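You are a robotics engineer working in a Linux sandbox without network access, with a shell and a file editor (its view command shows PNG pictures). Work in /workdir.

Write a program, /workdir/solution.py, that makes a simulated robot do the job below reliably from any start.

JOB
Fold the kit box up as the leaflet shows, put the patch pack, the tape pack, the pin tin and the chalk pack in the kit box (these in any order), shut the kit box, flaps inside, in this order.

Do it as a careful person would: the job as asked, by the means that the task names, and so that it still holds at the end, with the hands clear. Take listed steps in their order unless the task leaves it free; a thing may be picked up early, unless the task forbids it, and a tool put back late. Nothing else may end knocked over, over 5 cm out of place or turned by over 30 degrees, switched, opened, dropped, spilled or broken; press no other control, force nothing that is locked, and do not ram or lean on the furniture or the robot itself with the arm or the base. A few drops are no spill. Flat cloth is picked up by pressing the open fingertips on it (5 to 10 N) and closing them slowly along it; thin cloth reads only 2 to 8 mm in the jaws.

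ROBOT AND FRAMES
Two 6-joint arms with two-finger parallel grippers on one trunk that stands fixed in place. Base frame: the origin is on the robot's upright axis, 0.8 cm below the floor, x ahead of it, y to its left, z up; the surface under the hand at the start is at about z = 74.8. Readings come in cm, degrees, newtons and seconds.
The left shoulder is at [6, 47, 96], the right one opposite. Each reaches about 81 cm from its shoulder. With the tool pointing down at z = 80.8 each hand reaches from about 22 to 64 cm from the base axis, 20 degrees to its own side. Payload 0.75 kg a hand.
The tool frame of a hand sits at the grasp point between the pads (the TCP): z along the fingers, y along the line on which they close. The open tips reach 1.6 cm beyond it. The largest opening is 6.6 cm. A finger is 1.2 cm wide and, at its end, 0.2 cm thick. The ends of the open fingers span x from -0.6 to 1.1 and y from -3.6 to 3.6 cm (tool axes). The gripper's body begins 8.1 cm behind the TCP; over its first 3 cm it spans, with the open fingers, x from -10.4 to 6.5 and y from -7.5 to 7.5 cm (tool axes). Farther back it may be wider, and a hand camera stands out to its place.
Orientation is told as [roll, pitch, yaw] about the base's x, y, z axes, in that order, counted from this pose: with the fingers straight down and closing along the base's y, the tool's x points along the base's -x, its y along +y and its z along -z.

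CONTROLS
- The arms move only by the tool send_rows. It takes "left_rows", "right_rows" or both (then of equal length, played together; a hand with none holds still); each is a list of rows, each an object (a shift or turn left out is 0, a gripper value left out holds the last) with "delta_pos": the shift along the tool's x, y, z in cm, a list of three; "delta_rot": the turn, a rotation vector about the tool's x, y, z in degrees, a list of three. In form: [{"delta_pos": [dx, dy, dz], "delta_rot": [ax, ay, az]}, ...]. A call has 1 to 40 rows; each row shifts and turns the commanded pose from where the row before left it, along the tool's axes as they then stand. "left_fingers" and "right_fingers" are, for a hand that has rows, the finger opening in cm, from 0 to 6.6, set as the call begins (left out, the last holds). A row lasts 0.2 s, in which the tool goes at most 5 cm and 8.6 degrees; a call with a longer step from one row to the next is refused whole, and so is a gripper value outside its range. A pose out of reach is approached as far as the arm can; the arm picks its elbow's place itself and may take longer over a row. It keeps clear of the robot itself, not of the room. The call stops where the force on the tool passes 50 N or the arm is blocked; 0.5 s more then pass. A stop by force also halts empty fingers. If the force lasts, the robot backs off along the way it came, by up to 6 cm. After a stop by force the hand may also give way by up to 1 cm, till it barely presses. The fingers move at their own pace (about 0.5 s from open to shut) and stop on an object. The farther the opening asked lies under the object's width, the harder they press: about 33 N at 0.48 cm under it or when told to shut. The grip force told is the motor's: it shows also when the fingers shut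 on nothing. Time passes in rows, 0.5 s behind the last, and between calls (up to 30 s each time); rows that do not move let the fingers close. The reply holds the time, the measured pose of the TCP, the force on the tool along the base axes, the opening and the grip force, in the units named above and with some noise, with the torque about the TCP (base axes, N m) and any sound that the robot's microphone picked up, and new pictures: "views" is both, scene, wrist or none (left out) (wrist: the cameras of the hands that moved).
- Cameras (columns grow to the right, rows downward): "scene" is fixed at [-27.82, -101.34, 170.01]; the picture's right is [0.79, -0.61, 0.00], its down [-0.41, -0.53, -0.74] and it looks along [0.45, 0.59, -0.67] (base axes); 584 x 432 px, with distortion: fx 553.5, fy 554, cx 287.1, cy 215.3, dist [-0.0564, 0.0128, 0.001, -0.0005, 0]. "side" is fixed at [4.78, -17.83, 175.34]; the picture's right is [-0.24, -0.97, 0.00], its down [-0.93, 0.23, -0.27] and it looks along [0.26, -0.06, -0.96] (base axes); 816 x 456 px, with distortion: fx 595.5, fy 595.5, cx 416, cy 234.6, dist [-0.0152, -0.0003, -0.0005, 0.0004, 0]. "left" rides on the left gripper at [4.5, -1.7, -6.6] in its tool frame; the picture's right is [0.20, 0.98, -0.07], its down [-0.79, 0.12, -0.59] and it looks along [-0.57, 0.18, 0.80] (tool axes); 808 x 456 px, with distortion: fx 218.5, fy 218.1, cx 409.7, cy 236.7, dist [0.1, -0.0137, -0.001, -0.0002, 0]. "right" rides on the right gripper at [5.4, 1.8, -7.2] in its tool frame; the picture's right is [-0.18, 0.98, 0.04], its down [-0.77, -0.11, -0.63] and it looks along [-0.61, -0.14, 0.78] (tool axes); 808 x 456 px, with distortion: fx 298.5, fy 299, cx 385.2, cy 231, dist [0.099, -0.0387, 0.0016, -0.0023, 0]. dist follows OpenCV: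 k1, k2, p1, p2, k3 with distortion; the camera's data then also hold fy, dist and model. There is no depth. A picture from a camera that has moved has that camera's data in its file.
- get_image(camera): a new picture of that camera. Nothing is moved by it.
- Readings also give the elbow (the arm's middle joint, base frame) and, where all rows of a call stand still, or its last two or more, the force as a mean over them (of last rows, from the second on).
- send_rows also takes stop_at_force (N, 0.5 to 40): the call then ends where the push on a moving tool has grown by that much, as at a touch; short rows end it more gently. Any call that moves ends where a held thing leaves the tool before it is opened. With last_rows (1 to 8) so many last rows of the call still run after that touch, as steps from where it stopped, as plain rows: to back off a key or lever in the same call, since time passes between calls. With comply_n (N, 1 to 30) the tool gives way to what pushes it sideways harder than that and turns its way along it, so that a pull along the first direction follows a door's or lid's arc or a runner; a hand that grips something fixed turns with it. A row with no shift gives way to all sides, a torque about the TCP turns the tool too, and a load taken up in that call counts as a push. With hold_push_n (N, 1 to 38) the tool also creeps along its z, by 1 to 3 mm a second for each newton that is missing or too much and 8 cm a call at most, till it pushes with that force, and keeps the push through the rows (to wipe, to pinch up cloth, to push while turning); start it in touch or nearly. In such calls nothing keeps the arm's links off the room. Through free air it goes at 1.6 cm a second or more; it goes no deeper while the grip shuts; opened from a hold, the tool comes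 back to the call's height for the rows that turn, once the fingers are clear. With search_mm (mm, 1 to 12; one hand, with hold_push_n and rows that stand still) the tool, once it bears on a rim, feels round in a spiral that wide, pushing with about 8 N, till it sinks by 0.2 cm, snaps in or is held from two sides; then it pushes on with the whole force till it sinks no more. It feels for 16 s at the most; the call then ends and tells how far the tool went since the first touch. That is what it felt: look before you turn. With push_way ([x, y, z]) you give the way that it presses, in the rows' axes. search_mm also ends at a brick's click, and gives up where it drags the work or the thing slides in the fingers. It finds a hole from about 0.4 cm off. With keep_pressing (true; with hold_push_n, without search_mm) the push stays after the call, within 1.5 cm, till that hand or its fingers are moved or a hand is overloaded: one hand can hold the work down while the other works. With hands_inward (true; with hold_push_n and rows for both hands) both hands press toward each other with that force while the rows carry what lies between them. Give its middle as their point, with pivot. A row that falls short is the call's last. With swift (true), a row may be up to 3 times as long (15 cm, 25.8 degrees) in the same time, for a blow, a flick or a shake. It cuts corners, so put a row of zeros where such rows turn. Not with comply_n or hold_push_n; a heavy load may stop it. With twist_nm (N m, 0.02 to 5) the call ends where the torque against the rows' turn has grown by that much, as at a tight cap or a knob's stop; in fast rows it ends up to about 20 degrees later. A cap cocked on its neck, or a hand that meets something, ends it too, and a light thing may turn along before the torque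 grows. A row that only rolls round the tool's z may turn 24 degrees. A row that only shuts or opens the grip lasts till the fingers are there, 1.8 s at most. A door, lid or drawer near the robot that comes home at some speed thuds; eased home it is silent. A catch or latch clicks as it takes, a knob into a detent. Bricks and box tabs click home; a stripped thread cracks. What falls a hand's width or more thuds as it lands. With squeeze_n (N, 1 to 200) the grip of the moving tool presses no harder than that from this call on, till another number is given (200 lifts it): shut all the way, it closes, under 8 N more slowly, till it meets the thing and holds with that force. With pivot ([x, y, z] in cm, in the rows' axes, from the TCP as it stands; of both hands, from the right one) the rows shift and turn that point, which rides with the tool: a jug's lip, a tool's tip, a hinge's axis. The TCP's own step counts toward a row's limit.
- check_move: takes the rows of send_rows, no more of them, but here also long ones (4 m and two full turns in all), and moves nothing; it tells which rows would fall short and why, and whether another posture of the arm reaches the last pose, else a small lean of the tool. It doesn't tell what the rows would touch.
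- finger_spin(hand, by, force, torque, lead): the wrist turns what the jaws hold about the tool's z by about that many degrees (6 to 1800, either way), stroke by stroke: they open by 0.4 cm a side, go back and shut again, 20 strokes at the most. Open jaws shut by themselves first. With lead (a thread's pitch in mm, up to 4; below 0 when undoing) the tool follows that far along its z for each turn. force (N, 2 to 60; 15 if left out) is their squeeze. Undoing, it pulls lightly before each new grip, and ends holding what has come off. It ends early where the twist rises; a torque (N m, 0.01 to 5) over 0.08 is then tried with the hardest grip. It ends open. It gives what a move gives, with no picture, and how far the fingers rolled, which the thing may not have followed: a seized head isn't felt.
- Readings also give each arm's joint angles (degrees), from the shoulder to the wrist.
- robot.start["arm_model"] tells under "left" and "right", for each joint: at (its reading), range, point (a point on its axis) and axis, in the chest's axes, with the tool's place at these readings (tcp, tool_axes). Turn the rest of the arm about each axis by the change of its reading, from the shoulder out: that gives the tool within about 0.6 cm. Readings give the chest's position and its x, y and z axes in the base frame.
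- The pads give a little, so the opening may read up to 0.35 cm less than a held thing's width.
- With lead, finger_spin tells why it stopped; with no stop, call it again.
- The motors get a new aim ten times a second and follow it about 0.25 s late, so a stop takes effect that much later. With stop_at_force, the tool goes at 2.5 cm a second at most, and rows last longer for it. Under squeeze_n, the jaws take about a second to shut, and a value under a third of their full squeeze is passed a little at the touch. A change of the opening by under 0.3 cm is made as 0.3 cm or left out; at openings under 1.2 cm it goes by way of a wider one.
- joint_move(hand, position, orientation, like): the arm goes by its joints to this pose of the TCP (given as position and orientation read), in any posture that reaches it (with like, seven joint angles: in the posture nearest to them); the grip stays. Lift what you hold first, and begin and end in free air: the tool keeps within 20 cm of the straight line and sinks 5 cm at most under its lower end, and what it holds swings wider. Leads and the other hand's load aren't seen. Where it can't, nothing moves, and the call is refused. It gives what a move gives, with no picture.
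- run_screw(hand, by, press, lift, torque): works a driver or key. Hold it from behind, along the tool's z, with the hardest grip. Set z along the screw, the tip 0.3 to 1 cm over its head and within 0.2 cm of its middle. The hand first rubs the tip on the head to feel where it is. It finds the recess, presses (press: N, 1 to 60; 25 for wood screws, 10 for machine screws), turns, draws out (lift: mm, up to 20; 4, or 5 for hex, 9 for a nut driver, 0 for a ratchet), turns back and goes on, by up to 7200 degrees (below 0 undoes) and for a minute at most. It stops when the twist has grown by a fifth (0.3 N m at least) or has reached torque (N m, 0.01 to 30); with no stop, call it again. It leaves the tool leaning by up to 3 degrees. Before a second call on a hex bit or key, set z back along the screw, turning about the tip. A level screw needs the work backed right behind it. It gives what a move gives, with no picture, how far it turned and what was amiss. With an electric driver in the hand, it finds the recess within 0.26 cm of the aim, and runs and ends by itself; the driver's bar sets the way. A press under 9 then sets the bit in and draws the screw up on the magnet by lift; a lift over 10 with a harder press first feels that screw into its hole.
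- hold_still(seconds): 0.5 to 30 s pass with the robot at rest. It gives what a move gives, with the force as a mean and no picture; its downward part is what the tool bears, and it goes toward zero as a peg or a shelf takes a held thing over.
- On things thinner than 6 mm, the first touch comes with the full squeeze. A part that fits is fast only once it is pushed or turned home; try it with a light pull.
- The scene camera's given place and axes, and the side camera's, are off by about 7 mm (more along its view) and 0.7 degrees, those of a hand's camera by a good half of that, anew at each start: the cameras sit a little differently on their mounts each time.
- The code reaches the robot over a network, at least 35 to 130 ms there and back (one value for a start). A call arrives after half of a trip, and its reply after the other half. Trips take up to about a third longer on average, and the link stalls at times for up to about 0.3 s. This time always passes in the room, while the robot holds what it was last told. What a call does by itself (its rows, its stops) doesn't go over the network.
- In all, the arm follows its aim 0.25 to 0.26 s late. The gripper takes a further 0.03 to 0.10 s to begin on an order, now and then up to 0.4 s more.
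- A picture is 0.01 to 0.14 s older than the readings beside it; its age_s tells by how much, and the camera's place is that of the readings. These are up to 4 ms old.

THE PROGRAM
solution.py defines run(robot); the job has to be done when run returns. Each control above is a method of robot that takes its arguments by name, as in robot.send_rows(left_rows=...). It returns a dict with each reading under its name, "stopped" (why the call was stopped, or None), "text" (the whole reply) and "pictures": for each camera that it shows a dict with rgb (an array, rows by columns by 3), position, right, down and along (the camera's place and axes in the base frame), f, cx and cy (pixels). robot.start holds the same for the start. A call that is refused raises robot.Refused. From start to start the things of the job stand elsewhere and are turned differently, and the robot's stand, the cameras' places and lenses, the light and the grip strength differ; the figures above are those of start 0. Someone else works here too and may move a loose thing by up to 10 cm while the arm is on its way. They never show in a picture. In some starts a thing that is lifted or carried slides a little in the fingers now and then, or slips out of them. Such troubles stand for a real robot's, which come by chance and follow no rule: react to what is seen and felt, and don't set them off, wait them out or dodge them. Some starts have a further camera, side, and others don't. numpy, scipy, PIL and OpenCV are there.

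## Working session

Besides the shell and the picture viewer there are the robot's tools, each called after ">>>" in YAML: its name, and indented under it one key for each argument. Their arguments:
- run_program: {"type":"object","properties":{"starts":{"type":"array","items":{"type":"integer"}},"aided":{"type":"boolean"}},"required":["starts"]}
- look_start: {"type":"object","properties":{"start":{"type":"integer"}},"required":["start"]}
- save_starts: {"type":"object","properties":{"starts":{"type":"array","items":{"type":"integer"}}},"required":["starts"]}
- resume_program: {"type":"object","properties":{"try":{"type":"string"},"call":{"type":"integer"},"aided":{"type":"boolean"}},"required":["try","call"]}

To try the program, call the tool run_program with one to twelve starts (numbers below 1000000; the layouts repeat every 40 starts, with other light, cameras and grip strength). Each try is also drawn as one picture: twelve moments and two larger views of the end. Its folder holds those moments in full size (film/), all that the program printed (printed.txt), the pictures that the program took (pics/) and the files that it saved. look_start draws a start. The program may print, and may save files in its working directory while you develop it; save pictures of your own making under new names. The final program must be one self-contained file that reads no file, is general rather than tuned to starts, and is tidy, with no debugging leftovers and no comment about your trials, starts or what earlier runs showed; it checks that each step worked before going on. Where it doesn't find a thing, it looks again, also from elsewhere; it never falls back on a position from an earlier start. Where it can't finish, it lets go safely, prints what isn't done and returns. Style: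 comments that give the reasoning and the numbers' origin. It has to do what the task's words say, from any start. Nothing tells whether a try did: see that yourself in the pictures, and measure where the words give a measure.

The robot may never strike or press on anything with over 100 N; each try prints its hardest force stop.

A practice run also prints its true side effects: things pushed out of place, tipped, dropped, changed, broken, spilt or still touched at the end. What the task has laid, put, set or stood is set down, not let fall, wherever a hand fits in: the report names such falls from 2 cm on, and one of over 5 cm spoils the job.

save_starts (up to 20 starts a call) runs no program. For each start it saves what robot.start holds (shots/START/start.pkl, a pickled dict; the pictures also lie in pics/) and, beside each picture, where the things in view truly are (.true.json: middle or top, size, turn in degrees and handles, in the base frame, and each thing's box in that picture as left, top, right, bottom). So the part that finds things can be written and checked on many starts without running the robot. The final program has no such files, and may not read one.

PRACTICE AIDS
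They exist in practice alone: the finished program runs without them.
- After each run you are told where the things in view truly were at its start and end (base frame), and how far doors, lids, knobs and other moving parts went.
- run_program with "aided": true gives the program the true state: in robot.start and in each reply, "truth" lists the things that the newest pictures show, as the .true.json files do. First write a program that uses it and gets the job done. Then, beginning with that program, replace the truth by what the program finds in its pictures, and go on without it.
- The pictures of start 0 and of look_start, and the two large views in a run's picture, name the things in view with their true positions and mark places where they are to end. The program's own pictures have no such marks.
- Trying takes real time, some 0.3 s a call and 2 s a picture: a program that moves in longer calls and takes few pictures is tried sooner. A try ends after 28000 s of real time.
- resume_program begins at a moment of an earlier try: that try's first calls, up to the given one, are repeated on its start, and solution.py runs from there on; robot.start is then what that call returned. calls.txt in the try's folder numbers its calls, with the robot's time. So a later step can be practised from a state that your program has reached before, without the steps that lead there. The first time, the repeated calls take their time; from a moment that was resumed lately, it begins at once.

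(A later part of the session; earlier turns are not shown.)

```bash
cd /workdir && ls -la . src dev | head -120 && wc -l src/*
```

```text
.:
total 76
drwxr-xr-x  9 agent agent  4096 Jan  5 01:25 .
drwxr-xr-x 22 root  root   4096 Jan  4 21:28 ..
drwxr-xr-x  2 agent agent  4096 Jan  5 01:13 __pycache__
drwxr-xr-x  2 agent agent  4096 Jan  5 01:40 dev
drwxr-xr-x  2 agent agent  4096 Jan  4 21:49 pics
drwxr-xr-x 52 agent agent  4096 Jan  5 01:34 runs
drwxr-xr-x 42 agent agent  4096 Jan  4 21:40 shots
-rw-r--r--  1 agent agent 30619 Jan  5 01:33 solution.py
drwxr-xr-x  2 agent agent  4096 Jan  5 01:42 src
drwxr-xr-x  3 agent agent  4096 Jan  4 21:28 start0

dev:
total 94332
drwxr-xr-x 2 agent agent     4096 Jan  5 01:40 .
drwxr-xr-x 9 agent agent     4096 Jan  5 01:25 ..
-rw-r--r-- 1 agent agent     1346 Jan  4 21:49 a3.py
-rw-r--r-- 1 agent agent     2027 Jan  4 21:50 a4.py
-rw-r--r-- 1 agent agent     1686 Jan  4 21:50 a5.py
-rw-r--r-- 1 agent agent     1865 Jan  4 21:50 a6.py
-rw-r--r-- 1 agent agent     1590 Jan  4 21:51 a7.py
-rw-r--r-- 1 agent agent     1744 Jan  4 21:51 a8.py
-rw-r--r-- 1 agent agent      638 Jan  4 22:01 a9.py
-rw-r--r-- 1 agent agent 96318407 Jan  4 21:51 cal.pkl
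-rw-r--r-- 1 agent agent     3744 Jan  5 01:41 cal2.pkl
-rw-r--r-- 1 agent agent      535 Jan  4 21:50 cam0.py
-rw-r--r-- 1 agent agent     2067 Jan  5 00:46 dry.py
-rw-r--r-- 1 agent agent     1621 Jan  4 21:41 e1.py
-rw-r--r-- 1 agent agent     1154 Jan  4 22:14 e10.py
-rw-r--r-- 1 agent agent     1627 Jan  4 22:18 e11.py
-rw-r--r-- 1 agent agent     2054 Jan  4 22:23 e12.py
-rw-r--r-- 1 agent agent     2872 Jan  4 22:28 e13.py
-rw-r--r-- 1 agent agent      466 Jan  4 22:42 e14.py
-rw-r--r-- 1 agent agent      282 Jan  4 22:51 e15.py
-rw-r--r-- 1 agent agent      629 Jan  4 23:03 e16.py
-rw-r--r-- 1 agent agent      283 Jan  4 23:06 e17.py
-rw-r--r-- 1 agent agent      284 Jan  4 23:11 e18.py
-rw-r--r-- 1 agent agent     1296 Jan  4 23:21 e19.py
-rw-r--r-- 1 agent agent     1305 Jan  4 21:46 e2.py
-rw-r--r-- 1 agent agent      573 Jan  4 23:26 e20.py
-rw-r--r-- 1 agent agent      567 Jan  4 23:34 e21.py
-rw-r--r-- 1 agent agent      845 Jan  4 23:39 e22.py
-rw-r--r-- 1 agent agent     1368 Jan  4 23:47 e23.py
-rw-r--r-- 1 agent agent      543 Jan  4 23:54 e24.py
-rw-r--r-- 1 agent agent     1006 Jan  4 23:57 e25.py
-rw-r--r-- 1 agent agent     2154 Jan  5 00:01 e26.py
-rw-r--r-- 1 agent agent     2114 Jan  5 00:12 e27.py
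-rw-r--r-- 1 agent agent     1485 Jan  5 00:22 e28.py
-rw-r--r-- 1 agent agent     2971 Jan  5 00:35 e29.py
-rw-r--r-- 1 agent agent     1295 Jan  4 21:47 e3.py
-rw-r--r-- 1 agent agent     2511 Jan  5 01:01 e30.py
-rw-r--r-- 1 agent agent     2044 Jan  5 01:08 e31.py
-rw-r--r-- 1 agent agent      949 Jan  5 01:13 e32.py
-rw-r--r-- 1 agent agent      882 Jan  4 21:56 e4.py
-rw-r--r-- 1 agent agent     1135 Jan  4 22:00 e5.py
-rw-r--r-- 1 agent agent     1321 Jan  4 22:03 e6.py
-rw-r--r-- 1 agent agent     1047 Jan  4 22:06 e7.py
-rw-r--r-- 1 agent agent     1172 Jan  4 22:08 e8.py
-rw-r--r-- 1 agent agent     1570 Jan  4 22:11 e9.py
-rw-r--r-- 1 agent agent     1561 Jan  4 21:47 kin0.py
-rw-r--r-- 1 agent agent    20822 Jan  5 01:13 l0.py
-rw-r--r-- 1 agent agent     3322 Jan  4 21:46 lib0.py
-rw-r--r-- 1 agent agent      498 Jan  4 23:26 mk.sh
-rw-r--r-- 1 agent agent     1941 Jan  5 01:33 mock.py
-rw-r--r-- 1 agent agent      633 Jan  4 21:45 mont.py
-rw-r--r-- 1 agent agent    13301 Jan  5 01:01 mot0.py
-rw-r--r-- 1 agent agent     1008 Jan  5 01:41 off.py
-rw-r--r-- 1 agent agent     1149 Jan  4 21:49 plot.py
-rw-r--r-- 1 agent agent     1205 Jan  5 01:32 s1.py
-rw-r--r-- 1 agent agent      627 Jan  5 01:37 t1.py
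-rw-r--r-- 1 agent agent     1309 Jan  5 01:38 t2.py
-rw-r--r-- 1 agent agent     1245 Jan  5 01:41 t3.py
-rw-r--r-- 1 agent agent     1018 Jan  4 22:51 top.py
-rw-r--r-- 1 agent agent     2103 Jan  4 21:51 vis0.py

src:
total 60
drwxr-xr-x 2 agent agent  4096 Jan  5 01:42 .
drwxr-xr-x 9 agent agent  4096 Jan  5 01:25 ..
-rw-r--r-- 1 agent agent 15606 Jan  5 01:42 p1.py
-rw-r--r-- 1 agent agent  5698 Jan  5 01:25 p2.py
-rw-r--r-- 1 agent agent  5074 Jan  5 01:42 p3.py
-rw-r--r-- 1 agent agent 12285 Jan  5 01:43 p4.py
-rw-r--r-- 1 agent agent  4466 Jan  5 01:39 p5.py
  373 src/p1.py
  132 src/p2.py
   94 src/p3.py
  220 src/p4.py
   94 src/p5.py
  913 total
```

```bash
cd /workdir && cat src/p1.py src/p2.py
```

```text
"""Fold the kit box, pack the four things and shut the lid with its flaps inside.

Lengths are in cm, angles in degrees (joint vectors in radians), forces in N.
A pose is (point, axes); a hand's point lies midway between its fingertips.

The box frame has its origin on the table under the middle of the floor panel,
Y towards the front wall and X towards the side wall that is farther from the robot.

Three properties of the card shape every step:
  * A crease keeps about 0.6 of the largest angle it was held at, so a panel that
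    has to stand upright is bent to about 150 degrees first.
  * Card edges stick on the fingers (friction about 1.3), so a finger follows the
    arc of the panel that it moves and is never meant to slide on it.
  * The blank slides under a fraction of a newton, so a finger always holds it down.
"""
from collections import namedtuple
from functools import cached_property
from itertools import combinations, product

import cv2
import numpy as np
from scipy import ndimage
from scipy.spatial import cKDTree
from scipy.spatial.transform import Rotation

HANDS = ("left", "right")
EX, EY, UP = np.eye(3)
OPEN = 6.6


class Setback(Exception):
    """A step did not go as it should; it can be tried again after a new look."""


# ---------------------------------------------------------------- geometry

def cos(degrees):
    return np.cos(np.radians(degrees))


def sin(degrees):
    return np.sin(np.radians(degrees))


def norm(v):
    return np.linalg.norm(v, axis=-1)


def unit(v):
    v = np.asarray(v, float)
    return v / (norm(v)[..., None] + 1e-12)


def other(hand):
    return HANDS[hand == "left"]


def about(index, radians):
    """Rotation matrices about the x, y or z axis (index 0, 1, 2), for any array of angles."""
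    i, j = (index + 1) % 3, (index + 2) % 3
    R = np.zeros(np.shape(radians) + (3, 3))
    R[..., index, index] = 1
    R[..., i, i] = R[..., j, j] = np.cos(radians)
    R[..., j, i] = np.sin(radians)
    R[..., i, j] = -R[..., j, i]
    return R


def turn(axis, degrees):
    return cv2.Rodrigues(np.radians(degrees) * np.asarray(axis, float))[0]


def frame(z, y):
    """Tool axes with the fingers along z, closing as nearly as possible along y."""
    z = unit(z)
    y = unit(y - z * np.dot(y, z))
    return np.column_stack([np.cross(y, z), y, z])


def turn_between(a, b):
    """Rotation vector from pose a to pose b, in a's axes and in degrees."""
    return np.degrees(Rotation.from_matrix(a[1].T @ b[1]).as_rotvec())


def blend(a, b, t):
    return a[0] + (b[0] - a[0]) * t, a[1] @ turn(turn_between(a, b), t)


def steps_between(a, b, shift, degrees):
    return max(1, int(np.ceil(max(norm(b[0] - a[0]) / shift, norm(turn_between(a, b)) / degrees))))


def shifted(pose, by):
    return pose[0] + by, pose[1]


def wrapped(degrees, period=360):
    return (degrees + period / 2) % period - period / 2


# ---------------------------------------------------------------- the arms

# Link geometry, as robot.start["arm_model"] gives it.
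SHOULDER = {"left": np.array([6.0, 47.0, 96.0]), "right": np.array([6.0, -47.0, 96.0])}
UPPER_ARM, FOREARM, WRIST_TO_TIP, TCP_TO_TIP = 30.585, 30.0, 21.63, 1.65
UPPER_ARM_CRANK = np.radians(11.23)
FLANGE = np.array([[0, 0, 1.0], [0, 1, 0], [-1, 0, 0]])
POINTING_DOWN = np.diag([-1.0, 1.0, -1.0])
READING_SIGN = {"left": np.array([-1, 1, 1, -1, 1, -1]), "right": np.ones(6)}

# Working range of the joints: a little inside their limits, and with the wrist bent
# by 12 degrees or more, since its two rolls swing wildly when it is straight.
JOINT_LOW = np.array([-100, -95, 5, -110, 12, -172])
JOINT_HIGH = np.array([100, 68, 165, 110, 123, 172])

# How far each joint trails its command, identified from commanded against read angles:
# degrees per N m of outer load, degrees per N m of own weight, and the friction band.
JOINT_GIVE = np.array([0.8, 0.15, 0.12, 0.85, 0.32, 3.5])
JOINT_SAG = np.array([0, -0.152, -0.114, -0.75, -0.3, 0])
JOINT_BAND = np.array([0.1, 0.166, 0.38, 0.18, 0.23, 0.2])
JOINT_BAND_PER_LOAD = np.array([0, 0.094, 0, 0, 0, 0])

# Spheres (x, y, z, radius; tool axes, from the fingertips) that cover the gripper's body:
# finger rail, bracket on the -x side, camera on the +x side, motor and wrist.
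BODY = np.array([
    (0, 5.5, -11.5, 2.2), (0, -5.5, -11.5, 2.2), (0, 2.2, -12, 2.7), (0, -2.2, -12, 2.7),
    (-8.7, 0, -13.3, 2.9), (-5, 0, -14, 2.3), (5, 1.4, -8.8, 1.5), (5, -1.4, -8.8, 1.5),
    (3, 0, -11.5, 2.0), (0, 0, -16.5, 3.2), (0, 0, -21.6, 3.6)])


def hand_spheres(opening):
    """BODY followed by spheres along the two tapered fingers."""
    fingers = [(0, side * (opening / 2 + out), z, radius) for side in (1, -1)
               for out, z, radius in ((0.9, -8, 1.9), (0.7, -5, 1.7), (0.3, -2, 0.9))]
    return np.vstack([BODY, fingers])


def carried_by(pose, points):
    """Points given in the axes of a pose (or of an array of poses), in the outer frame."""
    return pose[0][..., None, :] + points[..., :3] @ np.swapaxes(pose[1], -1, -2)


def chain(hand, q):
    """The hand's pose, and a point on each joint's axis with that axis."""
    waist = about(2, q[0])
    elbow = SHOULDER[hand] + (waist @ about(1, q[1] + UPPER_ARM_CRANK))[:, 2] * UPPER_ARM
    forearm = waist @ about(1, q[1] + q[2] - np.pi / 2)
    wrist = elbow + forearm[:, 0] * FOREARM
    rolled = forearm @ about(0, q[3])
    axes = rolled @ about(1, q[4]) @ about(0, q[5]) @ FLANGE
    points = np.array([SHOULDER[hand], SHOULDER[hand], elbow, wrist, wrist, wrist])
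    lines = np.array([UP, waist[:, 1], waist[:, 1], forearm[:, 0], rolled[:, 1], axes[:, 2]])
    return (wrist + axes[:, 2] * WRIST_TO_TIP, axes), points, lines


def forward(hand, q):
    return chain(hand, q)[0]


def inverse(hand, pose):
    """Joint angles for a pose (or an array of poses), and the room left in cm.

    The room is negative out of reach; 4 degrees to a joint's limit count as 1 cm.
    """
    point, axes = pose
    wrist = point - axes[..., 2] * WRIST_TO_TIP - SHOULDER[hand]
    out, span = norm(wrist[..., :2]), norm(wrist)
    waist = np.arctan2(wrist[..., 1], wrist[..., 0])
    corner = (UPPER_ARM ** 2 + span ** 2 - FOREARM ** 2) / (2 * UPPER_ARM * span)
    lean = np.arctan2(out, wrist[..., 2]) - np.arccos(np.clip(corner, -1, 1))
    dip = np.arctan2(UPPER_ARM * np.cos(lean) - wrist[..., 2], out - UPPER_ARM * np.sin(lean))
    M = about(1, -dip) @ about(2, -waist) @ axes @ FLANGE.T
    shoulder = lean - UPPER_ARM_CRANK
    q = np.stack([waist, shoulder, dip - shoulder + np.pi / 2,
                  np.arctan2(M[..., 1, 0], -M[..., 2, 0]), np.arccos(np.clip(M[..., 0, 0], -1, 1)),
                  np.arctan2(M[..., 0, 1], M[..., 0, 2])], axis=-1)
    to_limits = np.minimum(np.degrees(q) - JOINT_LOW, JOINT_HIGH - np.degrees(q)).min(axis=-1)
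    return q, np.minimum(to_limits / 4, UPPER_ARM + FOREARM - 0.6 - span)


def weight_torques(pose, points, lines):
    """Torque (N m) of the arm's own weight about each joint, from three lumped masses."""
    lumps = ((1, 0.8, 0.3 * points[1] + 0.7 * points[2]),
             (2, 0.75, 0.4 * points[2] + 0.6 * points[3]),
             (5, 0.75, points[3] + pose[1] @ [-1, 0, 8]))
    torques = np.zeros(6)
    for last, mass, centre in lumps:
        torques[:last + 1] += force_torques(centre, -UP * mass * 9.81, points, lines)[:last + 1]
    return torques


def force_torques(at, force, points, lines):
    return np.sum(np.cross((at - points) / 100, force) * lines, axis=1)


def read_pose(reply, hand):
    axes = Rotation.from_euler("xyz", reply[hand + "_orientation"], degrees=True).as_matrix()
    axes = axes @ POINTING_DOWN
    return reply[hand + "_position"] + axes[:, 2] * TCP_TO_TIP, axes


def tool_centre(pose):
    return shifted(pose, -pose[1][:, 2] * TCP_TO_TIP)


class Arm:
    """One arm's calibration, and the command that makes its soft joints end up at their aim."""

    def __init__(self, hand, reply):
        self.hand = hand
        self.offset = np.zeros(6)            # true joint angles minus read ones
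        self.mount = camera_mount(reply, hand)
        self.mat_colours = []                # the mat as this arm's camera has shown it so far
        self.sent = read_pose(reply, hand)   # the pose that the robot was last told
        self.q = inverse(hand, self.sent)[0]  # the joint readings aimed at
        self.way = np.zeros(6)               # direction in which each joint last moved
        self.trim = np.zeros(6)              # degrees added after a look at the readings
        self.force = np.zeros(3)             # force that the fingertips are to exert

    def pose(self):
        return forward(self.hand, self.q + self.offset)

    def solve(self, pose):
        q, room = inverse(self.hand, pose)
        if room < -0.5:
            raise Setback(f"a pose is out of the {self.hand} hand's reach")
        return q - self.offset

    def command_for(self, q):
        """Aim at q and return the pose to send: q plus sag, friction band and load."""
        change = np.degrees(q - self.q)
        self.q = q
        self.way = np.clip(self.way + change / 0.1, -1, 1)
        self.trim *= np.exp(-np.abs(change).max() / 15)
        pose, points, lines = chain(self.hand, q)
        weight = weight_torques(pose, points, lines)
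        lag = (JOINT_SAG * weight + self.way * (JOINT_BAND + JOINT_BAND_PER_LOAD * np.abs(weight))
               + JOINT_GIVE * force_torques(pose[0], self.force, points, lines) + self.trim)
        return forward(self.hand, q + np.radians(lag))


class Drive:
    """Moves both hands through true poses, and keeps the latest readings."""

    def __init__(self, robot):
        self.robot = robot
        self.reply = robot.start
        self.arms = {hand: Arm(hand, robot.start) for hand in HANDS}
        self.clicks = 0

    def aim(self, hand):
        return self.arms[hand].pose()

    def joints(self, hand):
        return inverse(hand, read_pose(self.reply, hand))[0]

    def at(self, hand):
        return forward(hand, self.joints(hand) + self.arms[hand].offset)

    def opening(self, hand):
        return self.reply[hand + "_opening"]

    def push(self, hand):
        return self.reply[hand + "_wrist_force"][2]

    def take(self, reply):
        self.reply = reply
        self.clicks += sum(line.count("click") for line in reply["text"].split("\n")
                           if line.startswith("heard"))

    def wait(self, seconds):
        self.take(self.robot.hold_still(seconds=seconds))

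    def play(self, tracks, **options):
        """Run joint tracks of equal length, cut into rows of legal size and calls of 40."""
        rows = {hand: [] for hand in tracks}
        for qs in zip(*tracks.values()):
            legs = {hand: (self.arms[hand].sent, self.arms[hand].command_for(q))
                    for hand, q in zip(tracks, qs)}
            count = max(steps_between(a, b, 4.5, 8.4) for a, b in legs.values())
            for hand, (a, b) in legs.items():
                poses = [tool_centre(blend(a, b, i / count)) for i in range(count + 1)]
                rows[hand] += [{"delta_pos": (p[1].T @ (n[0] - p[0])).tolist(),
                                "delta_rot": turn_between(p, n).tolist()}
                               for p, n in zip(poses, poses[1:])]
                self.arms[hand].sent = b
        for first in range(0, max(map(len, rows.values())), 40):
            part = {hand + "_rows": rows[hand][first:first + 40] for hand in tracks}
            self.take(self.robot.send_rows(**part, **options))
            if self.reply["stopped"]:
                for hand in tracks:
                    self.start_from_readings(hand)
                raise Setback(f"the move was stopped ({self.reply['stopped']})")

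    def start_from_readings(self, hand):
        """After a stop the robot holds the pose that it has got to."""
        arm = self.arms[hand]
        arm.force, arm.way, arm.trim = np.zeros(3), np.zeros(6), np.zeros(6)
        arm.q = self.joints(hand)
        arm.sent = arm.command_for(arm.q)

    def move_both(self, paths, step=2.5, degrees=6.5, still=0, **options):
        """Go straight through lists of poses, at most step cm and so many degrees a row."""
        paths = {hand: [self.aim(hand)] + path for hand, path in paths.items()}
        tracks = {hand: [] for hand in paths}
        for legs in zip(*(zip(path, path[1:]) for path in paths.values())):
            count = max(steps_between(a, b, step, degrees) for a, b in legs)
            for hand, (a, b) in zip(paths, legs):
                tracks[hand] += [self.arms[hand].solve(blend(a, b, (i + 1) / count))
                                 for i in range(count)]
        self.play({hand: track + track[-1:] * still for hand, track in tracks.items()}, **options)

    def move(self, hand, *poses, fingers=None, **options):
        if fingers is not None:
            options[hand + "_fingers"] = float(np.clip(fingers, 0, OPEN))
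        self.move_both({hand: list(poses) or [self.aim(hand)]}, **options)

    def rise(self, hand, height, **options):
        """Take the load off the fingertips, then go straight up as far as the arm reaches."""
        self.arms[hand].force = np.zeros(3)
        poses = [shifted(self.aim(hand), UP * h) for h in np.linspace(0, height, 5)]
        self.move(hand, *[p for p in poses if inverse(hand, p)[1] > -0.5], step=4, **options)

    def settle(self, hand):
        """In free air, trim away what the lag model has missed (down to about 1 mm)."""
        arm = self.arms[hand]
        for _ in range(3):
            miss = norm(self.at(hand)[0] - arm.pose()[0])
            if miss < 0.1:
                return
            if miss > 1.2:
                raise Setback(f"the {hand} hand is held {miss:.1f} cm off its aim")
            error = np.degrees(arm.q - self.joints(hand))
            reverses = (error * arm.way < 0) & (np.abs(error) > 0.12)
            arm.way[reverses] = np.sign(error[reverses])
            arm.trim += 0.7 * error
            self.move(hand)

    def keep_push(self, hand, newtons):
        """Correct the downward push of the next move by what the last reading lacks."""
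        force = self.arms[hand].force
        force[2] = np.clip(force[2] - 0.7 * (newtons - self.push(hand)), -2 * newtons, 0)

    def press(self, hand, pose, newtons):
        """From just above a surface: line up, touch down and bear on it."""
        self.move(hand, shifted(pose, UP * 0.7))
        self.settle(hand)
        self.move(hand, pose, step=0.35)
        self.arms[hand].force = -UP * 0.7 * newtons
        for _ in range(4):
            self.move(hand)
            if self.push(hand) > 0.85 * newtons:
                return
            self.keep_push(hand, newtons)
        if self.push(hand) < 0.5 * newtons:
            raise Setback(f"the {hand} hand found nothing to press on")

    def resend(self, hand):
        """Rows are relative, so tell the robot the absolute pose again whenever it is safe."""
        arm = self.arms[hand]
        point, axes = tool_centre(arm.sent)
        angles = Rotation.from_matrix(axes @ POINTING_DOWN).as_euler("xyz", degrees=True)
        posture = np.insert(np.degrees(arm.q) * READING_SIGN[hand], 2, 0)
        try:
            self.take(self.robot.joint_move(
                hand=hand, position=point.tolist(), orientation=angles.tolist(), like=posture.tolist()))
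        except self.robot.Refused:
            pass
        if norm(self.at(hand)[0] - arm.pose()[0]) > 2.5:
            self.start_from_readings(hand)
            raise Setback(f"the {hand} hand did not get where it was sent")


# ---------------------------------------------------------------- the box

CARD = 0.3   # thickness; every crease turns about the middle of it
WALL = 5.3   # height of all four walls

# A panel hangs on its parent by a crease that lies `at` cm from the middle in direction
# `out`. The outlines are the die-cut of the flat blank, measured in top views.
Panel = namedtuple("Panel", "parent out at width outline")


def die_cut():
    def mirrored(*half):
        return list(half) + [(-x, y) for x, y in half[::-1]]

    panels = {
        "floor": Panel(None, EY, 0, 0, mirrored((8.65, -8.16), (8.65, 8.16))),
        "front": Panel("floor", EY, 8.16, WALL, mirrored((8.7, 8.16), (8.7, 13.46))),
        "rim": Panel("front", EY, 13.46, 0.68, mirrored((8.4, 13.46), (8.4, 14.14))),
        "inner": Panel("rim", EY, 14.14, 5.06, mirrored((8.4, 14.14), (8.05, 19.2))),
        "back": Panel("floor", -EY, 8.16, WALL, mirrored((8.55, -13.45), (8.55, -8.16))),
        "lid": Panel("back", -EY, 13.45, 15.35, mirrored((8.2, -28.8), (8.2, -13.45))),
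        "tuck": Panel("lid", -EY, 28.8, 4.5, mirrored((6.5, -33.3), (7.6, -28.8)))}
    ear = [(8.95, 7.85), (13.75, 7.85), (13.75, 11.9), (12.7, 13.8), (8.95, 13.8)]
    wing = [(8.2, -14.1), (9.0, -14.4), (10.2, -15.4), (11.5, -17.1), (12.6, -19.0),
            (12.6, -26.4), (8.2, -28.1)]
    side = [(8.65, -7.85), (13.95, -7.85), (13.95, 7.85), (8.65, 7.85)]
    tab = [(3.1, 19.2), (6.4, 19.2), (6.3, 19.5), (3.2, 19.5)]
    for name, s in (("far", 1), ("near", -1)):
        wall = name + " side"
        panels[wall] = Panel("floor", s * EX, 8.65, WALL, np.multiply(side, (s, 1)))
        panels[name + " front ear"] = Panel(wall, EY, 7.81, 6.0, np.multiply(ear, (s, 1)))
        panels[name + " back ear"] = Panel(wall, -EY, 7.81, 6.0, np.multiply(ear, (s, -1)))
        panels[name + " wing"] = Panel("lid", s * EX, 8.2, 4.4, np.multiply(wing, (s, 1)))
        panels[name + " tab"] = Panel("inner", EY, 19.2, 0.3, np.multiply(tab, (s, 1)))
    return panels


PANELS = die_cut()


def panel_sides(outline):
    """Start, end and outward normal of each side of a convex outline."""
    starts = np.column_stack([outline, np.zeros(len(outline))])
    ends = np.roll(starts, -1, axis=0)
    normals = unit(np.cross(ends - starts, UP))
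    outward = np.sign(np.sum(normals * (starts - starts.mean(axis=0)), axis=1))
    return starts, ends, normals * outward[:, None]


SIDES = [panel_sides(panel.outline) for panel in PANELS.values()]


def edge_samples(spacing=0.7):
    """Along both faces of every panel's rim: panel number, point, rim normal, face normal."""
    rows = []
    for number, sides in enumerate(SIDES):
        for start, end, normal in zip(*sides):
            count = round(norm(end - start) / spacing)
            for i, face in product(range(count), (1, -1)):
                point = start + (end - start) * (i + 0.5) / count + UP * CARD * (face > 0)
                rows.append((number, point, normal, UP * face))
    return [np.array(column) for column in zip(*rows)]


EDGE_PANEL, EDGE_POINT, EDGE_NORMAL, EDGE_FACE = edge_samples()


def panel_poses(angles):
    """For each panel, the pose that takes points of the flat blank into the box frame."""
    poses = {None: (np.zeros(3), np.eye(3))}
    for name, panel in PANELS.items():
        crease = panel.out * panel.at + UP * CARD / 2
        bend = turn([panel.out[1], -panel.out[0], 0], angles[name])
        point, axes = poses[panel.parent]
        poses[name] = point + axes @ (crease - bend @ crease), axes @ bend
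    del poses[None]
    return poses


def folded_edges(angles):
    """The edge samples of the folded card in the box frame: points, rim and face normals."""
    points, axes = (np.array(part)[EDGE_PANEL] for part in zip(*panel_poses(angles).values()))
    at, normal, face = (np.einsum("nij,nj->ni", axes, v) for v in (EDGE_POINT, EDGE_NORMAL, EDGE_FACE))
    return points + at, normal, face


def card_cloud(angles):
    """Points all over the folded card (rims, and two rings inside them), for clearances."""
    points = folded_edges(angles)[0]
    middles = np.array([points[EDGE_PANEL == n].mean(axis=0) for n in range(len(PANELS))])[EDGE_PANEL]
    return np.vstack([points[::4], (0.3 * middles + 0.7 * points)[::8], (0.7 * middles + 0.3 * points)[::16]])


def first_card_hit(angles, eye, points):
    """Where the rays from eye through points first meet card (1 = at the point, inf = never)."""
    first = np.full(len(points), np.inf)
    for (origin, axes), (starts, _, normals) in zip(panel_poses(angles).values(), SIDES):
        source, rays = (eye - origin) @ axes, (points - eye) @ axes
        t = (CARD / 2 - source[2]) / (rays[:, 2] + 1e-12)
        inside = ((source + rays * t[:, None]) @ normals.T <= np.sum(starts * normals, axis=1)).all(axis=1)
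        first = np.where(inside & (t > 0), np.minimum(first, t), first)
    return first


def place_pose(place, table):
    """Pose of the box frame for a place (x, y, turn) or an array of places."""
    place = np.asarray(place, float)
    point = place.copy()
    point[..., 2] = table
    return point, about(2, np.radians(place[..., 2]))


class Box:
    """What is known of the box: where it lies and how far each crease is bent."""

    def __init__(self, table):
        self.table = table
        self.place = None
        self.angles = dict.fromkeys(PANELS, 0.0)

    def pose(self):
        return place_pose(self.place, self.table)

    def to_world(self, pose):
        origin, axes = self.pose()
        return origin + axes @ pose[0], axes @ pose[1]

    def to_box(self, points):
        origin, axes = self.pose()
        return (points - origin) @ axes
```

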